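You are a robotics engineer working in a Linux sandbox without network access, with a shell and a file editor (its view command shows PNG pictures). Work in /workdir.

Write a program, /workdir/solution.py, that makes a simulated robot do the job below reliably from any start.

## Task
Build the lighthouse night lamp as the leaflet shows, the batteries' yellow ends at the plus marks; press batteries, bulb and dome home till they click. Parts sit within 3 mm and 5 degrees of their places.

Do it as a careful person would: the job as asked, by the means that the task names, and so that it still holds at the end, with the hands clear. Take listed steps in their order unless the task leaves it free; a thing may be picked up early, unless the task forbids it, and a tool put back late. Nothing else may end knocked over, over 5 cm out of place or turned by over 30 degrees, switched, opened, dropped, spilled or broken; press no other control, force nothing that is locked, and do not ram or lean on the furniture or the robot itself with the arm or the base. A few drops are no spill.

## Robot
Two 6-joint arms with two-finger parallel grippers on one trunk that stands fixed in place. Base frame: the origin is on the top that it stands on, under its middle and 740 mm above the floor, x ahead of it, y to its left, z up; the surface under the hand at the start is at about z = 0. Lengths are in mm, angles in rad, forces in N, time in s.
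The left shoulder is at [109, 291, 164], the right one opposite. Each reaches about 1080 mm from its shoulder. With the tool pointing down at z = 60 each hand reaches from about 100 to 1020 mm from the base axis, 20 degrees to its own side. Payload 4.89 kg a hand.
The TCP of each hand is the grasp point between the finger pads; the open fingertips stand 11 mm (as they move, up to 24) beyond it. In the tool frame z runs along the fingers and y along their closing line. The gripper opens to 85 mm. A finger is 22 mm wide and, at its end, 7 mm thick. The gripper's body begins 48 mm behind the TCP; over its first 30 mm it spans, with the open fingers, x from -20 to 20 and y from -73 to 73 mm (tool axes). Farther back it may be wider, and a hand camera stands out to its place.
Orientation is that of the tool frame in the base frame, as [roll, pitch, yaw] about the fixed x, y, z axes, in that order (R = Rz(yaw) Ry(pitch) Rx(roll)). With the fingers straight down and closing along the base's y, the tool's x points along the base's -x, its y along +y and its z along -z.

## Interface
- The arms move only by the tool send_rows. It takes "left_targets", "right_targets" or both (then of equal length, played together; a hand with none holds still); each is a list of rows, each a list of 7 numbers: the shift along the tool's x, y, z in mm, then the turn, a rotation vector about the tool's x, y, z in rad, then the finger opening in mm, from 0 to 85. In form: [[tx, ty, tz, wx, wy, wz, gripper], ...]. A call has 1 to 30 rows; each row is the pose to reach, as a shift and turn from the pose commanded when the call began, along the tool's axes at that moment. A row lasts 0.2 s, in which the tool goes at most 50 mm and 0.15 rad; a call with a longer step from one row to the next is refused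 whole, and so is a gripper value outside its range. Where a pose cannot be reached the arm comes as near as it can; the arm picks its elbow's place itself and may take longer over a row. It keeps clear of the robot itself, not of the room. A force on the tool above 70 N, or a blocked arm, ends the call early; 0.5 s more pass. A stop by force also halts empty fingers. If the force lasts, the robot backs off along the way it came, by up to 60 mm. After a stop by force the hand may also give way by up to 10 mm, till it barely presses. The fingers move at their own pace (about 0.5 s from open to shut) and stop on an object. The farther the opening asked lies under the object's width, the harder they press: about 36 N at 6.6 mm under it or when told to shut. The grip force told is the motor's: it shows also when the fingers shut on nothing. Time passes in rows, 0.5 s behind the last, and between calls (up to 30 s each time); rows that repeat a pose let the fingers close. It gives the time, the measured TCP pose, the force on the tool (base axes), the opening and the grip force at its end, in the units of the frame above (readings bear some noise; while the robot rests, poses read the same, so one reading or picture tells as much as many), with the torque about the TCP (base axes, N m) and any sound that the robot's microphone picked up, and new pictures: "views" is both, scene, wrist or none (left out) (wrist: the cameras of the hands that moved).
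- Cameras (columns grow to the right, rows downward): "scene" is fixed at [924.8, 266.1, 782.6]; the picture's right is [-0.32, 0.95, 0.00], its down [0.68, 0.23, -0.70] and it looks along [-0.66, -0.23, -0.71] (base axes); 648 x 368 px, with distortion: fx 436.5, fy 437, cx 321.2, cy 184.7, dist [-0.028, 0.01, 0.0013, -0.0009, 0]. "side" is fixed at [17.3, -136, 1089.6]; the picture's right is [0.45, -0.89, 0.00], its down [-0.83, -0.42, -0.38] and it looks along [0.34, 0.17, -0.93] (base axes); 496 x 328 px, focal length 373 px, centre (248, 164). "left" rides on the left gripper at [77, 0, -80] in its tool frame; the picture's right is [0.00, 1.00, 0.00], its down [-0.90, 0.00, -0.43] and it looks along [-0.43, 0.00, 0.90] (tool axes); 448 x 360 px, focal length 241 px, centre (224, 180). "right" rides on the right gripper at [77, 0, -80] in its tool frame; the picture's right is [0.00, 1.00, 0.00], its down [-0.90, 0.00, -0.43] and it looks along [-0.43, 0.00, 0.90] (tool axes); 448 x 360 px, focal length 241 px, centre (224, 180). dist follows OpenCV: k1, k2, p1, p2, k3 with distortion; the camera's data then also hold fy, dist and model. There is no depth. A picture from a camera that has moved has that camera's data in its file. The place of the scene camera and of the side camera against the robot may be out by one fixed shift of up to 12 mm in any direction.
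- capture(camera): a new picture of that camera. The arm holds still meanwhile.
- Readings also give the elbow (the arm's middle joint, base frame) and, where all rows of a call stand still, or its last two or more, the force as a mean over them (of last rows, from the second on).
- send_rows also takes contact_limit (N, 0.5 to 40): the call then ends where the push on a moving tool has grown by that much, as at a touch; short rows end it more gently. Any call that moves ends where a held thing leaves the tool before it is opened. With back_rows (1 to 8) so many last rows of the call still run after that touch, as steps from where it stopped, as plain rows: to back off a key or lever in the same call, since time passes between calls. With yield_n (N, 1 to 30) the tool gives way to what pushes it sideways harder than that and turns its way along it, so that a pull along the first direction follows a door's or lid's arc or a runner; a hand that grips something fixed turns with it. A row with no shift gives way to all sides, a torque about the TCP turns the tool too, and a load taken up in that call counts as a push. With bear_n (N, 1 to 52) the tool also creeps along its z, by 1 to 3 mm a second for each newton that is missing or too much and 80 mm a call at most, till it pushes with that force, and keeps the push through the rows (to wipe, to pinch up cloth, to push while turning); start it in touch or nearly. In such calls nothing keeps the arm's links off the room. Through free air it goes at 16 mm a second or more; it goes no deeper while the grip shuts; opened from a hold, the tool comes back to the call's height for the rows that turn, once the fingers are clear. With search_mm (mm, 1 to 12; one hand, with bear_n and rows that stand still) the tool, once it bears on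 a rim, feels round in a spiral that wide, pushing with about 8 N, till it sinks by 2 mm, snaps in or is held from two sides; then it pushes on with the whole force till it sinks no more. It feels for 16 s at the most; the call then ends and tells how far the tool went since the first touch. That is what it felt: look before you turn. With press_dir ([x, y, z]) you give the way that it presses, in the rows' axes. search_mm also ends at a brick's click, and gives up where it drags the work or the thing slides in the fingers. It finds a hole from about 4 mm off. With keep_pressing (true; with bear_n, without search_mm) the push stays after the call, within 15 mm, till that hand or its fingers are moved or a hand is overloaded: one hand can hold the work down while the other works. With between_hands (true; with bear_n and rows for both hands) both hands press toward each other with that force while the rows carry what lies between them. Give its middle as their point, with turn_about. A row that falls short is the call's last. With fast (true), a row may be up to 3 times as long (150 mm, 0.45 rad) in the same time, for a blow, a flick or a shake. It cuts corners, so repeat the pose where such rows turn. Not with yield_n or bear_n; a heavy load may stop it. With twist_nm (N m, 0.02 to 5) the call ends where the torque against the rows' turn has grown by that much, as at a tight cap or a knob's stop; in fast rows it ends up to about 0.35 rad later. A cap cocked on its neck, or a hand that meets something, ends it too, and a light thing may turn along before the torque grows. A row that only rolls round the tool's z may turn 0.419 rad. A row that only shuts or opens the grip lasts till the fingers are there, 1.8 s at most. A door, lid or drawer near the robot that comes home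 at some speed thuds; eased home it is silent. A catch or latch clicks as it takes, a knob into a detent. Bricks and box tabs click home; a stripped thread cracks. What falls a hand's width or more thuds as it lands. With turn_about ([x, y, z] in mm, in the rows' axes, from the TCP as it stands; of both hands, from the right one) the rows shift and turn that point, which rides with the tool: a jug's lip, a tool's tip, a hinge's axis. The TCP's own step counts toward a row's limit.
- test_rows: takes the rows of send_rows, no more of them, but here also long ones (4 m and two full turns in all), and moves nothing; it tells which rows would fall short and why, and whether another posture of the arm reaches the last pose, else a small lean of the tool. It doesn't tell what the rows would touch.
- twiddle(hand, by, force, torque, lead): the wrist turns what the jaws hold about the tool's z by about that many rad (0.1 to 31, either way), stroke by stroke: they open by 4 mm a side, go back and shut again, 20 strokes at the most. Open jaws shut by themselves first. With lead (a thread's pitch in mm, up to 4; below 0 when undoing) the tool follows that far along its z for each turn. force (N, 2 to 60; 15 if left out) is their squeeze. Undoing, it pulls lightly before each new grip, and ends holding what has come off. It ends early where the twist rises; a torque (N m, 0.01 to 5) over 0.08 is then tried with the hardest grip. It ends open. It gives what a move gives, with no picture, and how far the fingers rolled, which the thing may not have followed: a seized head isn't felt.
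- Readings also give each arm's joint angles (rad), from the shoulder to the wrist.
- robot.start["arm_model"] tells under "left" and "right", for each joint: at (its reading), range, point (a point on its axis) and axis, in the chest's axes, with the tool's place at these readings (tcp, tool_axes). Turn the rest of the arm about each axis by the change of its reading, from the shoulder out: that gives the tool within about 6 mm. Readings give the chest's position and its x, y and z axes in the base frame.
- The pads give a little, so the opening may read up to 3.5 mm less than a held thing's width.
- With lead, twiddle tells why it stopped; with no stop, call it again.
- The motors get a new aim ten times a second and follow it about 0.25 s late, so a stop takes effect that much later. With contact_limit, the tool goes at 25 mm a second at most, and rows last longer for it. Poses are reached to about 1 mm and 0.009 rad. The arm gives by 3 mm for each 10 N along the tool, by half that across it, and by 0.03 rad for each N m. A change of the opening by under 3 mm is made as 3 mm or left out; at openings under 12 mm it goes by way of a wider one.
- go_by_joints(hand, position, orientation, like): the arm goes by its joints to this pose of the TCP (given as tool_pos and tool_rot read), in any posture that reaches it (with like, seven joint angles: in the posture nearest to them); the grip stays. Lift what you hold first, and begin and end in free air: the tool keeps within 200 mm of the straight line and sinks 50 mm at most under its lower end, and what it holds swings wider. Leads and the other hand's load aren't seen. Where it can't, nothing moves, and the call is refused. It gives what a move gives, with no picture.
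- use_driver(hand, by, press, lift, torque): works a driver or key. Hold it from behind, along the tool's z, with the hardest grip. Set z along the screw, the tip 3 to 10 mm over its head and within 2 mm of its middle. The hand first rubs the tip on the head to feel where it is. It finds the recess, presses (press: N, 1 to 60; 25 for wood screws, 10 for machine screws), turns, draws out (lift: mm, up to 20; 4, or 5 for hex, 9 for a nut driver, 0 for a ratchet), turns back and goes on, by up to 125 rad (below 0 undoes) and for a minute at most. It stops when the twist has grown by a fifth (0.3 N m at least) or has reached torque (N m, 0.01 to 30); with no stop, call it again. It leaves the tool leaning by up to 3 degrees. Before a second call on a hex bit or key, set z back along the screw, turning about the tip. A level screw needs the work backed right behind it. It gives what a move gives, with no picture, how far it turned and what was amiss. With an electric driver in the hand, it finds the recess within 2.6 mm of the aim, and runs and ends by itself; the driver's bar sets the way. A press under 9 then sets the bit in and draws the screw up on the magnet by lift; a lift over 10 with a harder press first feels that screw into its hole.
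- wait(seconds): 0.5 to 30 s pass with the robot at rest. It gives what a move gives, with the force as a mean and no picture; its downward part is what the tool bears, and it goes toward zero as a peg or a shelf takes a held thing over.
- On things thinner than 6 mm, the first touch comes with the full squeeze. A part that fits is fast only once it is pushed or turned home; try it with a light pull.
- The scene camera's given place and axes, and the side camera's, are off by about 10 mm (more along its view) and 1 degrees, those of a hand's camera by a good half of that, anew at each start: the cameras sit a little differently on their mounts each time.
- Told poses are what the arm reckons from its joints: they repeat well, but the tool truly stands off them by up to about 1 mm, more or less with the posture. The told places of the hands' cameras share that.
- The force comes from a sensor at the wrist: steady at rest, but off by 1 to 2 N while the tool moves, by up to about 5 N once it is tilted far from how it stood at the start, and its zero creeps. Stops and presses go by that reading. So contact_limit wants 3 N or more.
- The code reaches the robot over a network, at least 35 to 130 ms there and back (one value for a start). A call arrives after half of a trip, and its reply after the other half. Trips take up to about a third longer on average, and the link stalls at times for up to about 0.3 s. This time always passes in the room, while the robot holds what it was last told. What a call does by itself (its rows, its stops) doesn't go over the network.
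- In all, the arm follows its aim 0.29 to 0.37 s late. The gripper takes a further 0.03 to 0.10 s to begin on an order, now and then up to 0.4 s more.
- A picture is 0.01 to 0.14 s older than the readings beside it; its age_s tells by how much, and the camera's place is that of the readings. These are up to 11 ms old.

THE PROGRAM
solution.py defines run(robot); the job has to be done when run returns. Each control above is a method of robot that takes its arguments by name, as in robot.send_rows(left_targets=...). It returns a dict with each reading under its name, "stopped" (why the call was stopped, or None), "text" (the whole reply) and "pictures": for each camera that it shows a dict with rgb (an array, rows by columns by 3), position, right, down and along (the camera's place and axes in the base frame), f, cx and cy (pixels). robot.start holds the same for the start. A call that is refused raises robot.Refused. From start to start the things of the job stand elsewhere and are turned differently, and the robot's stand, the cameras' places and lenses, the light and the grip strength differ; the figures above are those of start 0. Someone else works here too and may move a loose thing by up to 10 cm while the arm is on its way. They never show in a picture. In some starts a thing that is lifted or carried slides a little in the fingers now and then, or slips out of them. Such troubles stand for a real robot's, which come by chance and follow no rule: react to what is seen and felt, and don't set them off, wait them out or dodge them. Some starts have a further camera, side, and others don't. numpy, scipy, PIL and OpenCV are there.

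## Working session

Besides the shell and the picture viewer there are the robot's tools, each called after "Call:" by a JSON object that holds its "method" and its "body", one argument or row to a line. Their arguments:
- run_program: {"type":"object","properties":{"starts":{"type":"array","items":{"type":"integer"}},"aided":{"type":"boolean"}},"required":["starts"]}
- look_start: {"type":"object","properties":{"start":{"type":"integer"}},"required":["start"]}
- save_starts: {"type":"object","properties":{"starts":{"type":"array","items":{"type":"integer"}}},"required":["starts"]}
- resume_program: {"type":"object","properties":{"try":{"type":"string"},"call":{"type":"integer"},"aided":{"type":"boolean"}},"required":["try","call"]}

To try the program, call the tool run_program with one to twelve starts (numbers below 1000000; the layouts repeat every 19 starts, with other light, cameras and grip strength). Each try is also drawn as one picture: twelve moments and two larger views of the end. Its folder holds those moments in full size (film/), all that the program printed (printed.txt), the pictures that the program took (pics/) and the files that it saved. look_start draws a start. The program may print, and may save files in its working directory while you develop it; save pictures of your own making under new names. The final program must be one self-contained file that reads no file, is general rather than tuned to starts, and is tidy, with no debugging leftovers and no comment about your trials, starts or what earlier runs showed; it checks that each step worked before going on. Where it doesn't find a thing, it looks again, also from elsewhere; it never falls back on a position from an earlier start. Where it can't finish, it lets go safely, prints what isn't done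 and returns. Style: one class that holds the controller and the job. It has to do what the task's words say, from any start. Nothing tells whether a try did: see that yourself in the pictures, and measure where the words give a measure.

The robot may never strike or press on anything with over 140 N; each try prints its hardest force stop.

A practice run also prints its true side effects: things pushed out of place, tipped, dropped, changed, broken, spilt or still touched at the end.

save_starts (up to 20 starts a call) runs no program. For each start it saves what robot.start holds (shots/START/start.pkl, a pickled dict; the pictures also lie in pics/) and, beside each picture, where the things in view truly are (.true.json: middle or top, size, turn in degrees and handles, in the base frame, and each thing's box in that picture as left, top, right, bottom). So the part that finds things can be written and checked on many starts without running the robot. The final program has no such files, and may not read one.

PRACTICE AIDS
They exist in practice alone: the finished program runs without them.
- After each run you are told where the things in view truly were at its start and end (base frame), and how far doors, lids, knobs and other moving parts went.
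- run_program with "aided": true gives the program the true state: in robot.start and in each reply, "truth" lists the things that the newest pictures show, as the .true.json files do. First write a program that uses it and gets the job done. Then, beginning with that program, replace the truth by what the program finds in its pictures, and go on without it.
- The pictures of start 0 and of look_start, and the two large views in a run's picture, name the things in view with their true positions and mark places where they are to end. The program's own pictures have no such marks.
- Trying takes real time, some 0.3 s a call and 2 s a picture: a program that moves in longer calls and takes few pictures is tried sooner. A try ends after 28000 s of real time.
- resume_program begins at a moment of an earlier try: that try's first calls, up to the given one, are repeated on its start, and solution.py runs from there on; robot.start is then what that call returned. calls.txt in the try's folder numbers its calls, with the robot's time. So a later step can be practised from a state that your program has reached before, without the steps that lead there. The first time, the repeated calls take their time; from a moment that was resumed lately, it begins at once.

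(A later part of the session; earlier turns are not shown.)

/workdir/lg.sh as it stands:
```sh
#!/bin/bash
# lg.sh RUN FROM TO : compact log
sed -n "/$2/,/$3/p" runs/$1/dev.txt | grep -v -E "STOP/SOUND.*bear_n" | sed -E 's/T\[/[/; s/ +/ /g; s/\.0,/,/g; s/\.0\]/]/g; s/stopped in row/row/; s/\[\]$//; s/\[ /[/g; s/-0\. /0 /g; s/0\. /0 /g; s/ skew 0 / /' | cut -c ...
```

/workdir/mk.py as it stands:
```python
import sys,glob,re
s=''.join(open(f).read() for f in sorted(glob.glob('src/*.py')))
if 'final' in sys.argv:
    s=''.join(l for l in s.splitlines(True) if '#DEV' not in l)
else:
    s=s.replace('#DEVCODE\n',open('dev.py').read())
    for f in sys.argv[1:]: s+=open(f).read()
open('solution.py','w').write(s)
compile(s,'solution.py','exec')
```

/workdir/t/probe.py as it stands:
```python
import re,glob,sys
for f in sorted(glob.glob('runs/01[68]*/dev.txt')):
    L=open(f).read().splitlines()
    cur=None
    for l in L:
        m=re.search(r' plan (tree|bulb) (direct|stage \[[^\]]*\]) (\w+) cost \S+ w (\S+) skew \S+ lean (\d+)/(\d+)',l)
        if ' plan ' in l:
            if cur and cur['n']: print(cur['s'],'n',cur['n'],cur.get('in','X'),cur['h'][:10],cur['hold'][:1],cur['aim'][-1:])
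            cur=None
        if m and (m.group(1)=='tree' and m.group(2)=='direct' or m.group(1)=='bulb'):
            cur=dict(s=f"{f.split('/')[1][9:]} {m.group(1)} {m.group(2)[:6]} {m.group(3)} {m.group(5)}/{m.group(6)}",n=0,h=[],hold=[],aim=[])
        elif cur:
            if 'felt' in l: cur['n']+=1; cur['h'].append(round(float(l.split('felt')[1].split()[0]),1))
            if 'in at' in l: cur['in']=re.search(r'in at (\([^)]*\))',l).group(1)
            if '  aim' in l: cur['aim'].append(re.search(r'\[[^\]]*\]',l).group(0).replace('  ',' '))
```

Call:
{"method": "run_program", "body": {
  "starts": [114,116,117,118,119,120,121,124,125,128,129,130],
  "aided": true
}}

```text
start 114: the program ran to its end; ended at 1230 s after 718 calls; force stops 0; side effects: none; picture: runs/023_start114/film.png
truly, at the start (base frame, mm): keeper house middle [419.0, -185.0, 29.0], turned 54.0 degrees; house roof middle [395.0, -300.0, 32.0], turned -90.0 degrees; widest tower ring middle [390.0, 188.0, 27.0], turned 89.0 degrees; second widest tower ring middle [483.0, 390.0, 24.0], turned 159.0 degrees; second narrowest tower ring middle [442.0, 295.0, 27.0], turned 36.0 degrees; narrowest tower ring middle [320.0, 210.0, 27.0], turned -90.0 degrees; lantern gallery middle [485.0, -305.0, 17.0], turned 107.0 degrees; lantern tube middle [87.0, 281.0, 16.0], turned -94.0 degrees; poplar tree middle [151.0, -119.0, 28.0], turned 50.0 degrees; poplar tree middle [149.0, 166.0, 28.0], turned -81.0 degrees; lamp battery middle [160.0, -56.0, 7.0], turned 162.0 degrees; lamp battery middle [130.0, -160.0, 7.0], turned 2.0 degrees; lantern bulb middle [183.0, 390.0, 7.0], turned -90.0 degrees; lantern dome middle [125.0, -302.0, 16.0], turned 68.0 degrees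; lighthouse leaflet middle [600.0, 20.0, 133.0], turned -90.0 degrees; lighthouse island base middle [335.0, 20.0, 26.0], turned -90.0 degrees
truly, at the end (base frame, mm): keeper house middle [351.0, -20.0, 49.0], turned 90.0 degrees; house roof middle [351.0, -20.0, 86.0], turned -90.0 degrees; widest tower ring middle [349.0, 84.0, 47.0], turned 71.0 degrees; second widest tower ring middle [349.0, 84.0, 77.0], turned 90.0 degrees; second narrowest tower ring middle [349.0, 84.0, 107.0], turned 2.0 degrees; narrowest tower ring middle [349.0, 84.0, 137.0], turned -90.0 degrees; lantern gallery middle [349.0, 84.0, 160.0], turned 125.0 degrees; lantern tube middle [350.0, 83.0, 177.0], turned -126.0 degrees; poplar tree middle [284.0, -71.0, 57.0], turned 66.0 degrees; poplar tree middle [283.0, 42.0, 57.0], turned -76.0 degrees; lamp battery middle [367.0, -20.0, 40.0], turned -90.0 degrees; lamp battery middle [336.0, -20.0, 40.0], turned -90.0 degrees; lantern dome middle [350.0, 83.0, 204.0], turned 113.0 degrees
The lamp is built.
clock 1230 cpu 67 calls 677 views 155

start 116: the program ran to its end; ended at 1011 s after 626 calls; force stops 0; side effects: none; picture: runs/023_start116/film.png
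truly, at the start (base frame, mm): keeper house middle [395.0, -280.0, 29.0], turned -90.0 degrees; house roof middle [395.0, -400.0, 32.0], turned -90.0 degrees; widest tower ring middle [415.0, 115.0, 27.0], turned -90.0 degrees; second widest tower ring middle [291.0, 309.0, 27.0], turned -92.0 degrees; second narrowest tower ring middle [437.0, 219.0, 27.0], turned 3.0 degrees; narrowest tower ring middle [320.0, 110.0, 27.0], turned -90.0 degrees; lantern gallery middle [486.0, -430.0, 17.0], turned -54.0 degrees; lantern tube middle [114.0, 269.0, 16.0], turned -50.0 degrees; poplar tree middle [131.0, 138.0, 28.0], turned -7.0 degrees; poplar tree middle [161.0, -80.0, 28.0], turned -7.0 degrees; lamp battery middle [166.0, -213.0, 7.0], turned -173.0 degrees; lamp battery middle [142.0, -294.0, 7.0], turned -88.0 degrees; lantern bulb middle [205.0, 330.0, 7.0], turned -32.0 degrees; lantern dome middle [197.0, -465.0, 25.0], turned 35.0 degrees; lighthouse leaflet middle [591.0, -70.0, 133.0], turned -89.0 degrees; lighthouse island base middle [335.0, -80.0, 26.0], turned -90.0 degrees
truly, at the end (base frame, mm): keeper house middle [351.0, -120.0, 49.0], turned -90.0 degrees; house roof middle [351.0, -120.0, 86.0], turned -90.0 degrees; widest tower ring middle [349.0, -16.0, 47.0], turned -102.0 degrees; second widest tower ring middle [350.0, -16.0, 77.0], turned -91.0 degrees; second narrowest tower ring middle [350.0, -16.0, 107.0], turned -14.0 degrees; narrowest tower ring middle [350.0, -16.0, 137.0], turned -90.0 degrees; lantern gallery middle [350.0, -16.0, 160.0], turned 4.0 degrees; lantern tube middle [350.0, -16.0, 177.0], turned -87.0 degrees; poplar tree middle [283.0, -171.0, 57.0], turned -20.0 degrees; poplar tree middle [283.0,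 -58.0, 57.0], turned 3.0 degrees; lamp battery middle [367.0, -120.0, 40.0], turned -90.0 degrees; lantern bulb middle [350.0, -16.0, 174.0], turned 171.0 degrees; lantern dome middle [350.0, -16.0, 204.0], turned 78.0 degrees
The lamp is built.
clock 1011 cpu 54 calls 595 views 140

start 117: the program ran to its end; ended at 1262 s after 708 calls; force stops 0; side effects: none; picture: runs/023_start117/film.png
truly, at the start (base frame, mm): keeper house middle [395.0, -230.0, 29.0], turned -90.0 degrees; house roof middle [417.0, -374.0, 32.0], turned -67.0 degrees; widest tower ring middle [455.0, 174.0, 27.0], turned 101.0 degrees; second widest tower ring middle [432.0, 349.0, 27.0], turned 124.0 degrees; second narrowest tower ring middle [415.0, 260.0, 27.0], turned -90.0 degrees; narrowest tower ring middle [320.0, 160.0, 27.0], turned -90.0 degrees; lantern gallery middle [305.0, -355.0, 20.0], turned -90.0 degrees; lantern tube middle [235.0, 260.0, 25.0], turned -90.0 degrees; poplar tree middle [132.0, 194.0, 28.0], turned -134.0 degrees; poplar tree middle [208.0, -36.0, 37.0], turned -104.0 degrees; lamp battery middle [174.0, -286.0, 12.0], turned -7.0 degrees; lamp battery middle [169.0, -227.0, 7.0], turned -160.0 degrees; lantern bulb middle [158.0, 317.0, 7.0], turned 134.0 degrees; lantern dome middle [196.0, -435.0, 20.0], turned -14.0 degrees; lighthouse leaflet middle [600.0, -30.0, 133.0], turned -90.0 degrees; lighthouse island base middle [335.0, -30.0, 26.0], turned -90.0 degrees
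truly, at the end (base frame, mm): keeper house middle [351.0, -70.0, 49.0], turned -90.0 degrees; house roof middle [351.0, -70.0, 86.0], turned -91.0 degrees; widest tower ring middle [349.0, 33.0, 47.0], turned 99.0 degrees; second widest tower ring middle [349.0, 33.0, 77.0], turned 90.0 degrees; second narrowest tower ring middle [349.0, 33.0, 107.0], turned -38.0 degrees; narrowest tower ring middle [349.0, 33.0, 137.0], turned -91.0 degrees; lantern gallery middle [349.0, 33.0, 160.0], turned -63.0 degrees; lantern tube middle [349.0, 33.0, 177.0], turned -113.0 degrees; poplar tree middle [283.0, -122.0, 57.0], turned -170.0 degrees; poplar tree middle [282.0, -9.0, 57.0], turned -94.0 degrees; lamp battery middle [336.0, -70.0, 40.0], turned -90.0 degrees; lamp battery middle [367.0, -70.0, 40.0], turned -90.0 degrees; lantern bulb middle [349.0, 33.0, 174.0], turned 20.0 degrees; lantern dome middle [349.0, 33.0, 204.0], turned 34.0 degrees
The lamp is built.
clock 1262 cpu 72 calls 664 views 164

start 118: the program ran to its end; ended at 1045 s after 648 calls; force stops 0; side effects: none; picture: runs/023_start118/film.png
truly, at the start (base frame, mm): keeper house middle [423.0, -274.0, 29.0], turned 133.0 degrees; house roof middle [395.0, -400.0, 32.0], turned -90.0 degrees; widest tower ring middle [440.0, 91.0, 27.0], turned -98.0 degrees; second widest tower ring middle [346.0, 324.0, 24.0], turned 80.0 degrees; second narrowest tower ring middle [439.0, 300.0, 27.0], turned -13.0 degrees; narrowest tower ring middle [320.0, 110.0, 27.0], turned -90.0 degrees; lantern gallery middle [485.0, -385.0, 17.0], turned -74.0 degrees; lantern tube middle [121.0, 187.0, 16.0], turned 66.0 degrees; poplar tree middle [203.0, -85.0, 37.0], turned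 68.0 degrees; poplar tree middle [163.0, 79.0, 28.0], turned 76.0 degrees; lamp battery middle [205.0, -334.0, 16.0], turned -4.0 degrees; lamp battery middle [161.0, -246.0, 7.0], turned -122.0 degrees; lantern bulb middle [201.0, 322.0, 7.0], turned 47.0 degrees; lantern dome middle [198.0, -466.0, 25.0], turned -169.0 degrees; lighthouse leaflet middle [600.0, -80.0, 133.0], turned -90.0 degrees; lighthouse island base middle [335.0, -80.0, 26.0], turned -90.0 degrees
truly, at the end (base frame, mm): keeper house middle [352.0, -120.0, 49.0], turned 90.0 degrees; house roof middle [351.0, -120.0, 86.0], turned -90.0 degrees; widest tower ring middle [350.0, -16.0, 47.0], turned -107.0 degrees; second widest tower ring middle [350.0, -16.0, 77.0], turned 90.0 degrees; second narrowest tower ring middle [350.0, -16.0, 107.0], turned -61.0 degrees; narrowest tower ring middle [350.0, -15.0, 137.0], turned -91.0 degrees; lantern gallery middle [350.0, -15.0, 160.0], turned -26.0 degrees; lantern tube middle [350.0, -15.0, 177.0], turned 30.0 degrees; poplar tree middle [283.0, -58.0, 57.0], turned 77.0 degrees; poplar tree middle [283.0, -171.0, 57.0], turned 65.0 degrees; lamp battery middle [336.0, -120.0, 40.0], turned -90.0 degrees; lamp battery middle [367.0, -120.0, 40.0], turned -90.0 degrees; lantern dome middle [350.0, -15.0, 204.0], turned -140.0 degrees
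The lamp is built.
clock 1045 cpu 65 calls 614 views 144

start 119: the program ran to its end; ended at 1123 s after 663 calls; force stops 0; side effects: none; picture: runs/023_start119/film.png
truly, at the start (base frame, mm): keeper house middle [452.0, -170.0, 29.0], turned 80.0 degrees; house roof middle [471.0, -337.0, 32.0], turned 101.0 degrees; widest tower ring middle [398.0, 192.0, 27.0], turned -4.0 degrees; second widest tower ring middle [320.0, 305.0, 27.0], turned -90.0 degrees; second narrowest tower ring middle [473.0, 346.0, 27.0], turned -72.0 degrees; narrowest tower ring middle [320.0, 210.0, 27.0], turned -90.0 degrees; lantern gallery middle [319.0, -380.0, 17.0], turned -81.0 degrees; lantern tube middle [204.0, 424.0, 21.0], turned 86.0 degrees; poplar tree middle [186.0, 258.0, 28.0], turned -3.0 degrees; poplar tree middle [277.0, 418.0, 28.0], turned -155.0 degrees; lamp battery middle [230.0, -175.0, 20.0], turned -90.0 degrees; lamp battery middle [172.0, -120.0, 7.0], turned 84.0 degrees; lantern bulb middle [150.0, 291.0, 7.0], turned -173.0 degrees; lantern dome middle [153.0, -255.0, 16.0], turned -24.0 degrees; lighthouse leaflet middle [600.0, 20.0, 133.0], turned -90.0 degrees; lighthouse island base middle [335.0, 20.0, 26.0], turned -90.0 degrees
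truly, at the end (base frame, mm): keeper house middle [352.0, -21.0, 49.0], turned 90.0 degrees; house roof middle [352.0, -21.0, 86.0], turned 90.0 degrees; widest tower ring middle [349.0, 83.0, 47.0], turned -12.0 degrees; second widest tower ring middle [349.0, 84.0, 77.0], turned -90.0 degrees; second narrowest tower ring middle [349.0, 83.0, 107.0], turned -75.0 degrees; narrowest tower ring middle [349.0, 83.0, 137.0], turned -89.0 degrees; lantern gallery middle [349.0, 83.0, 160.0], turned -5.0 degrees; lantern tube middle [349.0, 83.0, 177.0], turned 69.0 degrees; poplar tree middle [282.0, 41.0, 57.0], turned -25.0 degrees; poplar tree middle [283.0, -71.0, 57.0], turned 177.0 degrees; lamp battery middle [336.0, -21.0, 40.0], turned -90.0 degrees; lamp battery middle [367.0, -21.0, 41.0], turned -90.0 degrees; lantern dome middle [349.0, 83.0, 204.0], turned 22.0 degrees
The lamp is built.
clock 1123 cpu 51 calls 623 views 146

start 120: the program ran to its end; ended at 1162 s after 703 calls; force stops 0; side effects: none; picture: runs/023_start120/film.png
truly, at the start (base frame, mm): keeper house middle [408.0, -260.0, 29.0], turned -179.0 degrees; house roof middle [488.0, -356.0, 30.0], turned -151.0 degrees; widest tower ring middle [415.0, 115.0, 27.0], turned -90.0 degrees; second widest tower ring middle [374.0, 186.0, 27.0], turned -87.0 degrees; second narrowest tower ring middle [474.0, 203.0, 27.0], turned 127.0 degrees; narrowest tower ring middle [320.0, 110.0, 27.0], turned -90.0 degrees; lantern gallery middle [305.0, -405.0, 20.0], turned -90.0 degrees; lantern tube middle [90.0, 282.0, 16.0], turned -42.0 degrees; poplar tree middle [109.0, -194.0, 28.0], turned 134.0 degrees; poplar tree middle [102.0, 54.0, 28.0], turned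 -59.0 degrees; lamp battery middle [197.0, -86.0, 16.0], turned -7.0 degrees; lamp battery middle [152.0, -304.0, 7.0], turned 167.0 degrees; lantern dome middle [181.0, -462.0, 20.0], turned 95.0 degrees; lighthouse leaflet middle [600.0, -80.0, 133.0], turned -90.0 degrees; lighthouse island base middle [335.0, -80.0, 26.0], turned -90.0 degrees; lighthouse kit board middle [335.0, -80.0, 10.0], turned -90.0 degrees
truly, at the end (base frame, mm): keeper house middle [351.0, -120.0, 49.0], turned -90.0 degrees; house roof middle [350.0, -121.0, 86.0], turned -90.0 degrees; widest tower ring middle [350.0, -16.0, 47.0], turned -116.0 degrees; second widest tower ring middle [350.0, -17.0, 77.0], turned -91.0 degrees; second narrowest tower ring middle [350.0, -16.0, 107.0], turned 101.0 degrees; narrowest tower ring middle [350.0, -16.0, 137.0], turned -90.0 degrees; lantern gallery middle [350.0, -16.0, 160.0], turned -62.0 degrees; lantern tube middle [350.0, -16.0, 177.0], turned -73.0 degrees; poplar tree middle [283.0, -171.0, 57.0], turned 150.0 degrees; poplar tree middle [283.0, -58.0, 57.0], turned -88.0 degrees; lamp battery middle [367.0, -120.0, 40.0], turned -90.0 degrees; lantern dome middle [350.0, -16.0, 204.0], turned 136.0 degrees
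The lamp is built.
clock 1162 cpu 61 calls 649 views 155

start 121: the program ran to its end; ended at 1219 s after 736 calls; force stops 0; side effects: none; picture: runs/023_start121/film.png
truly, at the start (base frame, mm): keeper house middle [438.0, -277.0, 29.0], turned 87.0 degrees; house roof middle [399.0, -441.0, 32.0], turned -156.0 degrees; widest tower ring middle [414.0, 139.0, 27.0], turned 14.0 degrees; second widest tower ring middle [320.0, 205.0, 27.0], turned -90.0 degrees; second narrowest tower ring middle [434.0, 296.0, 27.0], turned 101.0 degrees; narrowest tower ring middle [320.0, 110.0, 27.0], turned -90.0 degrees; lantern gallery middle [305.0, -405.0, 20.0], turned -90.0 degrees; lantern tube middle [83.0, 280.0, 16.0], turned 157.0 degrees; poplar tree middle [142.0, -196.0, 28.0], turned 72.0 degrees; poplar tree middle [146.0, -81.0, 28.0], turned -66.0 degrees; lamp battery middle [230.0, -275.0, 20.0], turned -90.0 degrees; lamp battery middle [177.0, -294.0, 7.0], turned -96.0 degrees; lantern bulb middle [180.0, 217.0, 7.0], turned -148.0 degrees; lantern dome middle [211.0, -484.0, 20.0], turned -121.0 degrees; lighthouse leaflet middle [596.0, -81.0, 133.0], turned -89.0 degrees; lighthouse island base middle [335.0, -80.0, 26.0], turned -90.0 degrees
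truly, at the end (base frame, mm): keeper house middle [352.0, -120.0, 49.0], turned 90.0 degrees; house roof middle [351.0, -121.0, 86.0], turned -90.0 degrees; widest tower ring middle [349.0, -16.0, 47.0], turned -14.0 degrees; second widest tower ring middle [349.0, -16.0, 77.0], turned -90.0 degrees; second narrowest tower ring middle [349.0, -16.0, 107.0], turned 59.0 degrees; narrowest tower ring middle [349.0, -16.0, 137.0], turned -90.0 degrees; lantern gallery middle [349.0, -16.0, 160.0], turned -70.0 degrees; lantern tube middle [349.0, -16.0, 177.0], turned 125.0 degrees; poplar tree middle [283.0, -171.0, 57.0], turned 81.0 degrees; poplar tree middle [282.0, -58.0, 57.0], turned -85.0 degrees; lamp battery middle [367.0, -120.0, 40.0], turned -90.0 degrees; lantern bulb middle [349.0, -16.0, 174.0], turned 114.0 degrees; lantern dome middle [349.0, -16.0, 204.0], turned -53.0 degrees
The lamp is built.
clock 1219 cpu 64 calls 690 views 161

start 124: the program ran to its end; ended at 1169 s after 693 calls; force stops 0; side effects: none; picture: runs/023_start124/film.png
truly, at the start (base frame, mm): keeper house middle [420.0, -267.0, 29.0], turned -86.0 degrees; house roof middle [442.0, -445.0, 32.0], turned 7.0 degrees; widest tower ring middle [426.0, 113.0, 27.0], turned -53.0 degrees; second widest tower ring middle [320.0, 205.0, 27.0], turned -90.0 degrees; second narrowest tower ring middle [417.0, 249.0, 27.0], turned -177.0 degrees; narrowest tower ring middle [320.0, 110.0, 27.0], turned -90.0 degrees; lantern gallery middle [305.0, -405.0, 20.0], turned -90.0 degrees; lantern tube middle [84.0, 185.0, 16.0], turned 45.0 degrees; poplar tree middle [62.0, 127.0, 28.0], turned 2.0 degrees; poplar tree middle [270.0, 328.0, 13.0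], turned 144.0 degrees; lamp battery middle [134.0, -282.0, 7.0], turned -98.0 degrees; lamp battery middle [161.0, 3.0, 7.0], turned 143.0 degrees; lantern bulb middle [141.0, 214.0, 7.0], turned -131.0 degrees; lantern dome middle [202.0, -468.0, 25.0], turned 9.0 degrees; lighthouse leaflet middle [596.0, -98.0, 133.0], turned -90.0 degrees; lighthouse island base middle [335.0, -80.0, 26.0], turned -90.0 degrees
truly, at the end (base frame, mm): keeper house middle [351.0, -121.0, 49.0], turned -90.0 degrees; house roof middle [351.0, -121.0, 86.0], turned 90.0 degrees; widest tower ring middle [349.0, -17.0, 47.0], turned -81.0 degrees; second widest tower ring middle [349.0, -17.0, 77.0], turned -90.0 degrees; second narrowest tower ring middle [349.0, -17.0, 107.0], turned 146.0 degrees; narrowest tower ring middle [349.0, -17.0, 137.0], turned -90.0 degrees; lantern gallery middle [349.0, -17.0, 160.0], turned -65.0 degrees; lantern tube middle [349.0, -17.0, 177.0], turned 17.0 degrees; poplar tree middle [283.0, -58.0, 57.0], turned 19.0 degrees; poplar tree middle [283.0, -171.0, 57.0], turned 151.0 degrees; lantern dome middle [349.0, -17.0, 204.0], turned 38.0 degrees
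truly, parts that move: teal box front wall turns from 90 (shut) to 0 (open) degrees: 0 at the start, 0 to 0 on the way, 0 at the end
The lamp is built.
clock 1169 cpu 56 calls 655 views 151

start 125: the program ran to its end; ended at 1276 s after 788 calls; force stops 0; side effects: none; picture: runs/023_start125/film.png
truly, at the start (base frame, mm): keeper house middle [406.0, -199.0, 29.0], turned -46.0 degrees; house roof middle [469.0, -365.0, 32.0], turned -77.0 degrees; widest tower ring middle [415.0, 215.0, 27.0], turned -90.0 degrees; second widest tower ring middle [477.0, 390.0, 25.0], turned 146.0 degrees; second narrowest tower ring middle [415.0, 310.0, 27.0], turned -90.0 degrees; narrowest tower ring middle [320.0, 210.0, 27.0], turned -90.0 degrees; lantern gallery middle [305.0, -305.0, 20.0], turned -90.0 degrees; lantern tube middle [166.0, 392.0, 16.0], turned 88.0 degrees; poplar tree middle [264.0, 409.0, 37.0], turned -48.0 degrees; poplar tree middle [155.0, -27.0, 28.0], turned -86.0 degrees; lamp battery middle [153.0, -202.0, 7.0], turned 94.0 degrees; lamp battery middle [158.0, -120.0, 7.0], turned 119.0 degrees; lantern bulb middle [186.0, 285.0, 11.0], turned -161.0 degrees; lantern dome middle [142.0, -282.0, 16.0], turned 101.0 degrees; lighthouse leaflet middle [597.0, 15.0, 133.0], turned -89.0 degrees
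truly, at the end (base frame, mm): keeper house middle [352.0, -20.0, 49.0], turned -90.0 degrees; house roof middle [352.0, -20.0, 86.0], turned -90.0 degrees; widest tower ring middle [350.0, 84.0, 47.0], turned -103.0 degrees; second widest tower ring middle [350.0, 84.0, 77.0], turned 179.0 degrees; second narrowest tower ring middle [350.0, 84.0, 107.0], turned -103.0 degrees; narrowest tower ring middle [350.0, 84.0, 137.0], turned -89.0 degrees; lantern gallery middle [350.0, 84.0, 160.0], turned -46.0 degrees; lantern tube middle [350.0, 84.0, 177.0], turned -155.0 degrees; poplar tree middle [283.0, -71.0, 57.0], turned -81.0 degrees; poplar tree middle [282.0, 42.0, 57.0], turned -67.0 degrees; lamp battery middle [336.0, -20.0, 40.0], turned -90.0 degrees; lamp battery middle [367.0, -20.0, 40.0], turned -90.0 degrees; lantern bulb middle [350.0, 84.0, 174.0], turned -147.0 degrees; lantern dome middle [350.0, 84.0, 204.0], turned 138.0 degrees
The lamp is built.
clock 1276 cpu 58 calls 750 views 151

start 128: the program ran to its end; ended at 1382 s after 810 calls; force stops 0; side effects: none; picture: runs/023_start128/film.png
truly, at the start (base frame, mm): keeper house middle [395.0, -180.0, 29.0], turned -90.0 degrees; house roof middle [472.0, -344.0, 32.0], turned -172.0 degrees; widest tower ring middle [425.0, 237.0, 27.0], turned -104.0 degrees; second widest tower ring middle [484.0, 389.0, 24.0], turned 25.0 degrees; second narrowest tower ring middle [390.0, 332.0, 27.0], turned 96.0 degrees; narrowest tower ring middle [320.0, 210.0, 27.0], turned -90.0 degrees; lantern gallery middle [305.0, -305.0, 20.0], turned -90.0 degrees; lantern tube middle [235.0, 310.0, 25.0], turned -90.0 degrees; poplar tree middle [145.0, -71.0, 28.0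], turned -70.0 degrees; poplar tree middle [126.0, 235.0, 28.0], turned -85.0 degrees; lamp battery middle [166.0, -122.0, 7.0], turned -158.0 degrees; lamp battery middle [149.0, 9.0, 7.0], turned 14.0 degrees; lantern bulb middle [200.0, 424.0, 7.0], turned 77.0 degrees; lantern dome middle [133.0, -281.0, 16.0], turned 160.0 degrees; lighthouse leaflet middle [594.0, 9.0, 133.0], turned -89.0 degrees; lighthouse island base middle [335.0, 20.0, 26.0], turned -90.0 degrees
truly, at the end (base frame, mm): keeper house middle [351.0, -20.0, 49.0], turned -90.0 degrees; house roof middle [351.0, -21.0, 86.0], turned -90.0 degrees; widest tower ring middle [349.0, 84.0, 47.0], turned -106.0 degrees; second widest tower ring middle [350.0, 84.0, 77.0], turned 90.0 degrees; second narrowest tower ring middle [349.0, 84.0, 107.0], turned 76.0 degrees; narrowest tower ring middle [349.0, 84.0, 137.0], turned -90.0 degrees; lantern gallery middle [350.0, 84.0, 160.0], turned -41.0 degrees; lantern tube middle [350.0, 84.0, 177.0], turned -105.0 degrees; poplar tree middle [283.0, 41.0, 57.0], turned -43.0 degrees; poplar tree middle [284.0, -72.0, 57.0], turned -119.0 degrees; lamp battery middle [367.0, -21.0, 40.0], turned -90.0 degrees; lamp battery middle [336.0, -21.0, 40.0], turned -90.0 degrees; lantern dome middle [350.0, 84.0, 204.0], turned -100.0 degrees
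The lamp is built.
clock 1382 cpu 99 calls 764 views 159

start 129: the program ran to its end; ended at 1077 s after 674 calls; force stops 0; side effects: none; picture: runs/023_start129/film.png
truly, at the start (base frame, mm): keeper house middle [443.0, -181.0, 29.0], turned 152.0 degrees; house roof middle [411.0, -376.0, 31.0], turned 135.0 degrees; widest tower ring middle [421.0, 227.0, 27.0], turned 162.0 degrees; second widest tower ring middle [320.0, 305.0, 27.0], turned -90.0 degrees; second narrowest tower ring middle [455.0, 370.0, 27.0], turned 52.0 degrees; narrowest tower ring middle [320.0, 210.0, 27.0], turned -90.0 degrees; lantern gallery middle [311.0, -368.0, 20.0], turned 13.0 degrees; lantern tube middle [235.0, 310.0, 25.0], turned -90.0 degrees; poplar tree middle [156.0, 150.0, 28.0], turned 168.0 degrees; poplar tree middle [171.0, -49.0, 28.0], turned -169.0 degrees; lamp battery middle [129.0, -175.0, 7.0], turned 166.0 degrees; lamp battery middle [164.0, -229.0, 7.0], turned -29.0 degrees; lantern bulb middle [173.0, 361.0, 7.0], turned -115.0 degrees; lantern dome middle [124.0, -299.0, 16.0], turned 115.0 degrees; lighthouse leaflet middle [600.0, 20.0, 133.0], turned -90.0 degrees; lighthouse island base middle [335.0, 20.0, 26.0], turned -90.0 degrees
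truly, at the end (base frame, mm): keeper house middle [351.0, -21.0, 49.0], turned 90.0 degrees; house roof middle [351.0, -20.0, 86.0], turned 90.0 degrees; widest tower ring middle [349.0, 83.0, 47.0], turned 138.0 degrees; second widest tower ring middle [349.0, 83.0, 77.0], turned -90.0 degrees; second narrowest tower ring middle [349.0, 83.0, 107.0], turned 5.0 degrees; narrowest tower ring middle [348.0, 83.0, 137.0], turned -89.0 degrees; lantern gallery middle [348.0, 83.0, 160.0], turned 50.0 degrees; lantern tube middle [348.0, 83.0, 177.0], turned -103.0 degrees; poplar tree middle [283.0, -71.0, 57.0], turned 159.0 degrees; poplar tree middle [282.0, 41.0, 57.0], turned -153.0 degrees; lamp battery middle [367.0, -21.0, 40.0], turned -90.0 degrees; lamp battery middle [336.0, -21.0, 40.0], turned -90.0 degrees; lantern bulb middle [348.0, 83.0, 174.0], turned 40.0 degrees; lantern dome middle [348.0, 83.0, 204.0], turned 126.0 degrees
The lamp is built.
clock 1077 cpu 45 calls 643 views 136

start 130: the program ran to its end; ended at 1156 s after 674 calls; force stops 0; side effects: none; picture: runs/023_start130/film.png
truly, at the start (base frame, mm): keeper house middle [419.0, -188.0, 29.0], turned 10.0 degrees; house roof middle [446.0, -275.0, 32.0], turned 176.0 degrees; widest tower ring middle [405.0, 202.0, 27.0], turned -163.0 degrees; second widest tower ring middle [433.0, 386.0, 27.0], turned -115.0 degrees; second narrowest tower ring middle [401.0, 283.0, 27.0], turned -22.0 degrees; narrowest tower ring middle [320.0, 210.0, 27.0], turned -90.0 degrees; lantern gallery middle [305.0, -305.0, 20.0], turned -90.0 degrees; lantern tube middle [117.0, 283.0, 16.0], turned -92.0 degrees; poplar tree middle [82.0, 180.0, 28.0], turned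 105.0 degrees; poplar tree middle [153.0, 307.0, 12.0], turned 145.0 degrees; lamp battery middle [172.0, -110.0, 7.0], turned 102.0 degrees; lamp battery middle [164.0, -209.0, 7.0], turned 165.0 degrees; lantern bulb middle [186.0, 401.0, 9.0], turned -151.0 degrees; lantern dome middle [120.0, -300.0, 16.0], turned 52.0 degrees; lighthouse leaflet middle [592.0, 24.0, 133.0], turned -89.0 degrees; lighthouse island base middle [335.0, 20.0, 26.0], turned -90.0 degrees
truly, at the end (base frame, mm): keeper house middle [352.0, -21.0, 49.0], turned 90.0 degrees; house roof middle [351.0, -21.0, 86.0], turned -90.0 degrees; widest tower ring middle [349.0, 84.0, 47.0], turned -165.0 degrees; second widest tower ring middle [349.0, 84.0, 77.0], turned -90.0 degrees; second narrowest tower ring middle [349.0, 84.0, 107.0], turned -28.0 degrees; narrowest tower ring middle [349.0, 85.0, 137.0], turned -91.0 degrees; lantern gallery middle [350.0, 84.0, 160.0], turned -31.0 degrees; lantern tube middle [350.0, 84.0, 177.0], turned -113.0 degrees; poplar tree middle [282.0, 42.0, 57.0], turned 84.0 degrees; poplar tree middle [283.0, -71.0, 57.0], turned 101.0 degrees; lamp battery middle [367.0, -20.0, 40.0], turned -90.0 degrees; lamp battery middle [336.0, -20.0, 40.0], turned -90.0 degrees; lantern bulb middle [350.0, 84.0, 174.0], turned -141.0 degrees; lantern dome middle [350.0, 84.0, 204.0], turned 96.0 degrees
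The lamp is built.
clock 1156 cpu 50 calls 636 views 145
```

```bash
cd /workdir && for d in runs/023*; do echo "$(basename $d) plans $(grep -c ' plan ' $d/dev.txt) None $(grep -c 'plan .* None' $d/dev.txt) felt $(grep -c felt $d/dev.txt) LOST $(grep -c LOST $d/dev.txt) UNDONE $(grep -c UNDONE $d/dev.txt) SLID $(grep -c SLID $d/dev.txt) SHORT $(grep -c SHORT $d/dev.txt) noroute $(grep -c 'no route' $d/dev.txt) REF $(grep -c REFUSED $d/dev.txt) snaps $(grep STOP/ $d/dev.txt | grep -c -i snap) thud $(grep STOP/ $d/dev.txt | grep -c -i thud) late $(awk '/found/ && $1+0>130' $d/dev.txt | wc -l)"; done; ./lg.sh 023_start119 "plan battery" "plan house" 150 | grep -E "plan|pressed|tips|built|PLACED|felt|in at" | head -30; sed -i "s#runs/01\[68\]\*#runs/023*#" t/probe.py; python3 t/probe.py | awk '{k=$2" "$3" "$5; for(i=1;i<=NF;i++) if($i=="n") a[k]=a[k]" "$(i+1)} END{for(k in a) print k":"a[k]}'
```

```text
023_start114 plans 20 None 0 felt 23 LOST 0 UNDONE 0 SLID 0 SHORT 0 noroute 0 REF 0 snaps 4 thud 0 late 0
023_start116 plans 17 None 0 felt 21 LOST 0 UNDONE 0 SLID 0 SHORT 0 noroute 0 REF 0 snaps 4 thud 0 late 0
023_start117 plans 20 None 0 felt 21 LOST 0 UNDONE 0 SLID 0 SHORT 4 noroute 0 REF 0 snaps 4 thud 0 late 2
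023_start118 plans 18 None 0 felt 18 LOST 0 UNDONE 0 SLID 0 SHORT 0 noroute 0 REF 0 snaps 4 thud 0 late 0
023_start119 plans 19 None 0 felt 22 LOST 0 UNDONE 0 SLID 0 SHORT 0 noroute 0 REF 0 snaps 4 thud 0 late 0
023_start120 plans 21 None 0 felt 22 LOST 0 UNDONE 0 SLID 0 SHORT 6 noroute 0 REF 0 snaps 4 thud 0 late 1
023_start121 plans 21 None 0 felt 23 LOST 0 UNDONE 0 SLID 0 SHORT 1 noroute 0 REF 0 snaps 4 thud 0 late 1
023_start124 plans 19 None 0 felt 28 LOST 0 UNDONE 0 SLID 0 SHORT 0 noroute 0 REF 0 snaps 4 thud 0 late 2
023_start125 plans 19 None 0 felt 44 LOST 0 UNDONE 0 SLID 0 SHORT 0 noroute 0 REF 0 snaps 4 thud 0 late 0
023_start128 plans 20 None 0 felt 36 LOST 0 UNDONE 0 SLID 1 SHORT 2 noroute 0 REF 0 snaps 4 thud 0 late 1
023_start129 plans 16 None 0 felt 32 LOST 0 UNDONE 0 SLID 0 SHORT 0 noroute 0 REF 0 snaps 4 thud 0 late 0
023_start130 plans 17 None 0 felt 28 LOST 0 UNDONE 0 SLID 2 SHORT 0 noroute 0 REF 0 snaps 4 thud 0 late 2
100s v15 plan battery stage [255. -260 16.] left cost 1.11 w 14/24 lean 1/0 [20 0 25.]
128s v17 felt 0.41 [-0.1, 0.3, 0.6] row 12 
141s v19 plan battery direct left cost 1.73 w 14/19 lean 3/0 [20 0 25.]
172s v22 felt 5.25 [0, 0.3, 0.4] row 15 
172s v22 in at (0, 0.0) [366.4 4.7 39.9]
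174s v22 pressed 12 [366.4 -19.4 60 ] [-2.3, 2.4, 11] 14.0 ['heard: snap']
185s v24 built battery sc 0.61 sh 1.8 rest - [366. -20.5 40.3] d [-0.4 -0.2 0.4] tilt 88.6 yaw -90.6 [367, -20, 41] err[-1. -0.5 -0.7] tilt 2 yaw -90.
185s v24 PLACED battery [367, -20, 41] err[-1. -0.5 -1. ] tilt 2 yaw -90.0
194s v26 plan battery direct left cost 1.03 w 14/24 lean 0/0 [20 0 25.]
221s v29 felt 4.89 [-0.3, 0.7, -0.9] row 14 
221s v29 in at (0, 0.0) [335.4 4.7 39.8]
222s v29 pressed 12 [335.8 -20.5 60 ] [-2.9, 3.1, 10.5] 14.0 ['heard: snap']
234s v31 built battery sc 0.64 sh 1.7 rest - [335.3 -20.9 39.2] d [-0.1 -0.7 -0.5] tilt 89.1 yaw -89.7 [336, -21, 40] err[-0.7 0.1 -0.8] tilt 1 yaw -9
234s v31 PLACED battery [336, -21, 40] err[-0.7 0.1 0 ] tilt 1 yaw -90.0
241s v33 plan house direct left cost 0.12 w 60/70 lean 0/0 [0 0 31.7]
bulb stage 45/45: 1 1 1 2 1 1 2 2 5 2
bulb stage 15/15: 1
bulb direct 0/0: 1 1 1 1 1 1 1 1 2 2 3 1
bulb stage 60/30: 1 12
tree direct 0/0: 3 2 2 2 3 2 1 1 1 2 2 3 4 2 9 2 19 6 2 6 4 8 9 2
bulb stage 4/30: 1 1
bulb stage 0/0: 1 1 1 1 1 1
bulb stage 9/30: 1
bulb stage 15/0: 1
```

```bash
cd /workdir && grep -h "PLACED battery" runs/01[68]*/dev.txt runs/023*/dev.txt | sed -E 's/.*tilt ([0-9]+).*/\1/' | sort -n | uniq -c | tr '\n' ';'; echo; for n in house roof tree ring gallery bulb tube dome; do echo -n "$n: "; grep -h "PLACED.*$n" runs/01[68]*/dev.txt runs/023*/dev.txt | sed -E 's/.*tilt ([0-9]+).*/\1/' | sort -n | uniq -c | tr -s ' ' | tr '\n' ';'; echo; done; grep -h "found battery" runs/023*/dev.txt | sed -E 's/.*tilt ([0-9]+) yaw.*/\1/' | sort -n | tr '\n' ' '; echo; ./lg.sh 023_start125 "plan tree" "plan widest" 120 | grep -E "plan|felt|in at|aim|hold" | cut -c1-95 | head -64 | awk '/felt/{printf "%s ",$4; next} {print}'
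```

```text
     38 0;     10 1;      2 2;      2 5;      1 22;      1 30;      1 31;      1 43;      1 70;      1 73;      1 89;      2 117;      1 135;      1 177;
house:  31 0;
roof:  31 0;
tree:  62 0;
ring:  124 0;
gallery:  31 0;
bulb:  30 0;
tube:  29 0; 1 180;
dome:  29 0;
0 0 0 0 0 0 0 0 0 0 0 0 0 0 0 0 0 0 0 0 0 0 12 31 45 153 
298s v43 plan tree direct left cost 0.08 w 23.5/34 lean 0/0 [0 0 41.7]
313s v45 hold sc 0.69 sh 0.76 [0.1 0 -0.2] [0 0 -0.] w 23.8 [283, 43, 102] err[0.5 -0.3 -0.1] t
313s v45 aim sc 0.78 sh 0.55 [0.67 0.38 -0.24] -0.06
316s v46 hold sc 0.63 sh 0.76 [0.2 -0.1 0 ] [0 0 0.] w 23.8 [283, 42, 73] err[-0.3 0.4 0.3] til
316s v46 aim sc 0.77 sh 1.07 [0.72 0.33 -0.22] -0.04
7.66 7.76 7.26 7.56 8.16 7.16 352s v47 hold sc 0.64 sh 0.78 [0.1 -0.1 -0.2] [0 0 -0.] w 23.8 [282, 44, 68] err[0.6 -0.3 0.5] 
352s v47 aim sc 0.77 sh 1.07 [0.72 0.33 -0.22] -0.04
7.87 8.77 7.47 7.97 8.97 9.17 382s v48 hold sc 0.65 sh 0.78 [0.1 -0.1 -0.1] [0 0 -0.] w 23.8 [285, 43, 69] err[0.2 -0.6 -0.1]
382s v48 aim sc 0.77 sh 1.07 [0.72 0.33 -0.22] -0.04
7.56 8.96 9.36 7.26 7.96 9.26 416s v49 hold sc 0.64 sh 0.76 [0.1 0 -0.2] [0 0 -0.] w 23.8 [284, 43, 69] err[0.7 -0.1 -0.2] ti
416s v49 aim sc 0.77 sh 1.07 [0.72 0.33 -0.22] -0.04
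0.1 421s v49 in at (0.9, -1.56) [281.8 41.8 28.8]
443s v53 plan tree direct right cost 0.33 w 23.5/34 lean 0/0 [0 0 41.7]
468s v55 hold sc 0.77 sh 0.84 [0.2 -0.1 0.2] [0 0 0.] w 23.8 [284, -70, 101] err[-0.8 -1.1 0.8]
468s v55 aim sc 0.73 sh 0.44 [0.16 0.71 -0.12] -0.05
471s v56 hold sc 0.80 sh 0.87 [0.2 0 0.2] [0 0 -0.] w 23.8 [283, -69, 74] err[-0.7 -1.2 0.4] ti
471s v56 aim sc 0.72 sh 0.76 [0.05 0.79 -0.08] -0.09
8.03 7.83 8.23 8.13 10.03 1.23 503s v56 in at (1.8, 0.0) [282. -71.7 28.9]
522s v60 plan widest ring direct right cost 0.18 w 57/67 lean 0/0 [0 0 23.3]
```

```bash
cd /workdir && grep -l "PLACED tube.*tilt 180" runs/0[12]*/dev.txt; python3 mk.py final && wc solution.py && (python3 -m pyflakes solution.py 2>&1 | head) ; python3 - <<'EOF'
import ast,re,collections
s=open('/workdir/solution.py').read(); t=ast.parse(s)
words=collections.Counter(re.findall(r'[A-Za-z_]\w*',s))
defs=[n.name for n in ast.walk(t) if isinstance(n,(ast.FunctionDef,ast.ClassDef))]
tops=[x.id for n in t.body if isinstance(n,ast.Assign) for g in n.targets for x in ast.walk(g) if isinstance(x,ast.Name)]
print('unused:',[d for d in defs+tops if words[d]<2])
for f in ast.walk(t):
    if isinstance(f,ast.FunctionDef):
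        st={x.id for x in ast.walk(f) if isinstance(x,ast.Name) and isinstance(x.ctx,ast.Store)}|{a.arg for a in f.args.args}
        ld={x.id for x in ast.walk(f) if isinstance(x,ast.Name) and isinstance(x.ctx,ast.Load)}
        if st-ld-{'_','self'}: print(f.name,st-ld-{'_','self'})
print('long:',[(i+1,len(l)) for i,l in enumerate(s.splitlines()) if len(l)>130])
print([ (i+1,l.strip()) for i,l in enumerate(s.splitlines()) if '#' in l and '-----' not in l])
print(re.findall(r'\n{4,}',s).__len__(), re.findall(r'(?i)\b(dev\w*|truth|open\(|pickle|say)\b',s))
EOF
tail -12 solution.py
```

```text
runs/014_start30/dev.txt
runs/016_start68/dev.txt
runs/017_start87/dev.txt
  1845  12697 101245 solution.py
python3.13: No module named pyflakes
unused: ['__init__', 'PAD_LENGTH', 'LENS']
stage {'part'}
bring {'kind'}
long: [(403, 131), (414, 133), (428, 143), (444, 170), (449, 175), (463, 133), (464, 138), (853, 134), (924, 134), (930, 132), (1382, 133)]
[(153, '# Each link is a string of balls between two stations of the arm: (from, to, count, radius).'), (347, "# A part's frame lies in the middle of its underside. The base's frame has the trees at -y and the plus marks at +x."), (459, "# Past the table's right edge stands a wall with a fire extinguisher."), (846, '# The pictures tell little about how a small round part leans.'), (988, '# A leaning finger reaches lowest with one corner of its pad.'), (1007, '# Where a part is tried round its seat: toward the camera, in which way the pictures tell least, and along the closing line.'), (1176, '# A small part needs a third view; and after a failure, other views may show what these have missed.'), (1487, '# The bulb stands only in its holder, and may be let go a little above its seat there.'), (1665, '# Under load the arm strays sideways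, which would drag the work along.'), (1737, '# The seats have some play, which is used to keep the tower over its foot.'), (1838, 'except Exception as trouble:  # whatever it is, the hands are still to be freed and taken away')]
1 []
    def work(self):
        for step in (self.build, self.clear_hands):
            try:
                step()
            except Exception as trouble:  # whatever it is, the hands are still to be freed and taken away
                print(f"Stopped: {trouble}.")
        missing = [kind.name for kind, _ in self.open_steps()]
        print(f"Not done: {', '.join(missing)}." if missing else "The lamp is built.")


def run(robot):
    LampBuilder(robot).work()
```

```bash
cd /workdir && for n in 403 414 428 444 449 463 464 853 924 930 1382; do sed -n ${n}p solution.py; done; grep -n -B3 "^def viewpoint" solution.py
```

```text
        pieces += [slab("black", (-2.2, 2.2), (radius - 1.7, radius - 0.7), (12.4, 20), turn(Z * k * np.pi / 2)) for k in range(4)]
        house += [slab("blue", (-6.1, 6.1), (30, 30.4), (0.1, 25.3), side), slab("black", (37, 37.4), (-6.6, 6.6), (16, 27.2), side)]
    bulb = [lathe("yellow", [(6.95, 5.2), (6.95, 17.8), (6.2, 20.7), (4.9, 22.7), (2.9, 24.4)]), lathe("grey", [(3.6, 0), (4, 1.2), (4, 5.2)])]
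        kind_of("gallery", gallery, [drum(21, 0, 8.5), drum(27.6, 8.5, 12), drum(13.2, 12, 16.6), drum(28, 12, 21, bore=25)], [shift(*TOWER_AT, top)], [(13, 55.5, None)],
        kind_of("tube", tube, [drum(16.5, 0, 32)], [shift(*TOWER_AT, top + 12)], [(19, 33, None), (23, 33, None), (10, 33, None)], [90 * Y, 180 * Y], depth=4.6, usual=[0, 1]),
BOARD_SHAPE = shape_of([slab("grey", (x, x + 65), (y, y + 70), (-1, 0)) for x in range(-390, 390, 65) for y in range(-140, 140, 70)])
LEAFLET_SHAPE = shape_of([slab("white", (0, 2), (y, y + 70), (z, z + 74.25)) for y in range(-210, 210, 70) for z in np.arange(4) * 74.25])
            spun = max((free.frame @ turn(Z * np.pi * k) for k in range(1 + (kind.folds == 2))), key=lambda f: f[2, :3] @ rest[2, :3])
    cells = np.histogram2d(*np.vstack(points)[:, 1::-1].T, [np.arange(a, b, 4.0) for a, b in zip(WORK_LOW[::-1], WORK_HIGH[::-1])])[0]
        merits = cv2.filter2D(np.float32(cells > 0), -1, np.float32(plate * 1.3 - land * 2.0 - 0.3), borderType=cv2.BORDER_CONSTANT)
        return any(side == other and np.linalg.norm(tool[:3, 3] - bad[:3, 3]) < 45 and np.linalg.norm(turn_between(tool, bad)) < 0.33
300-
301-
302-
303:def viewpoint(target, distance, azimuth, elevation):
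```

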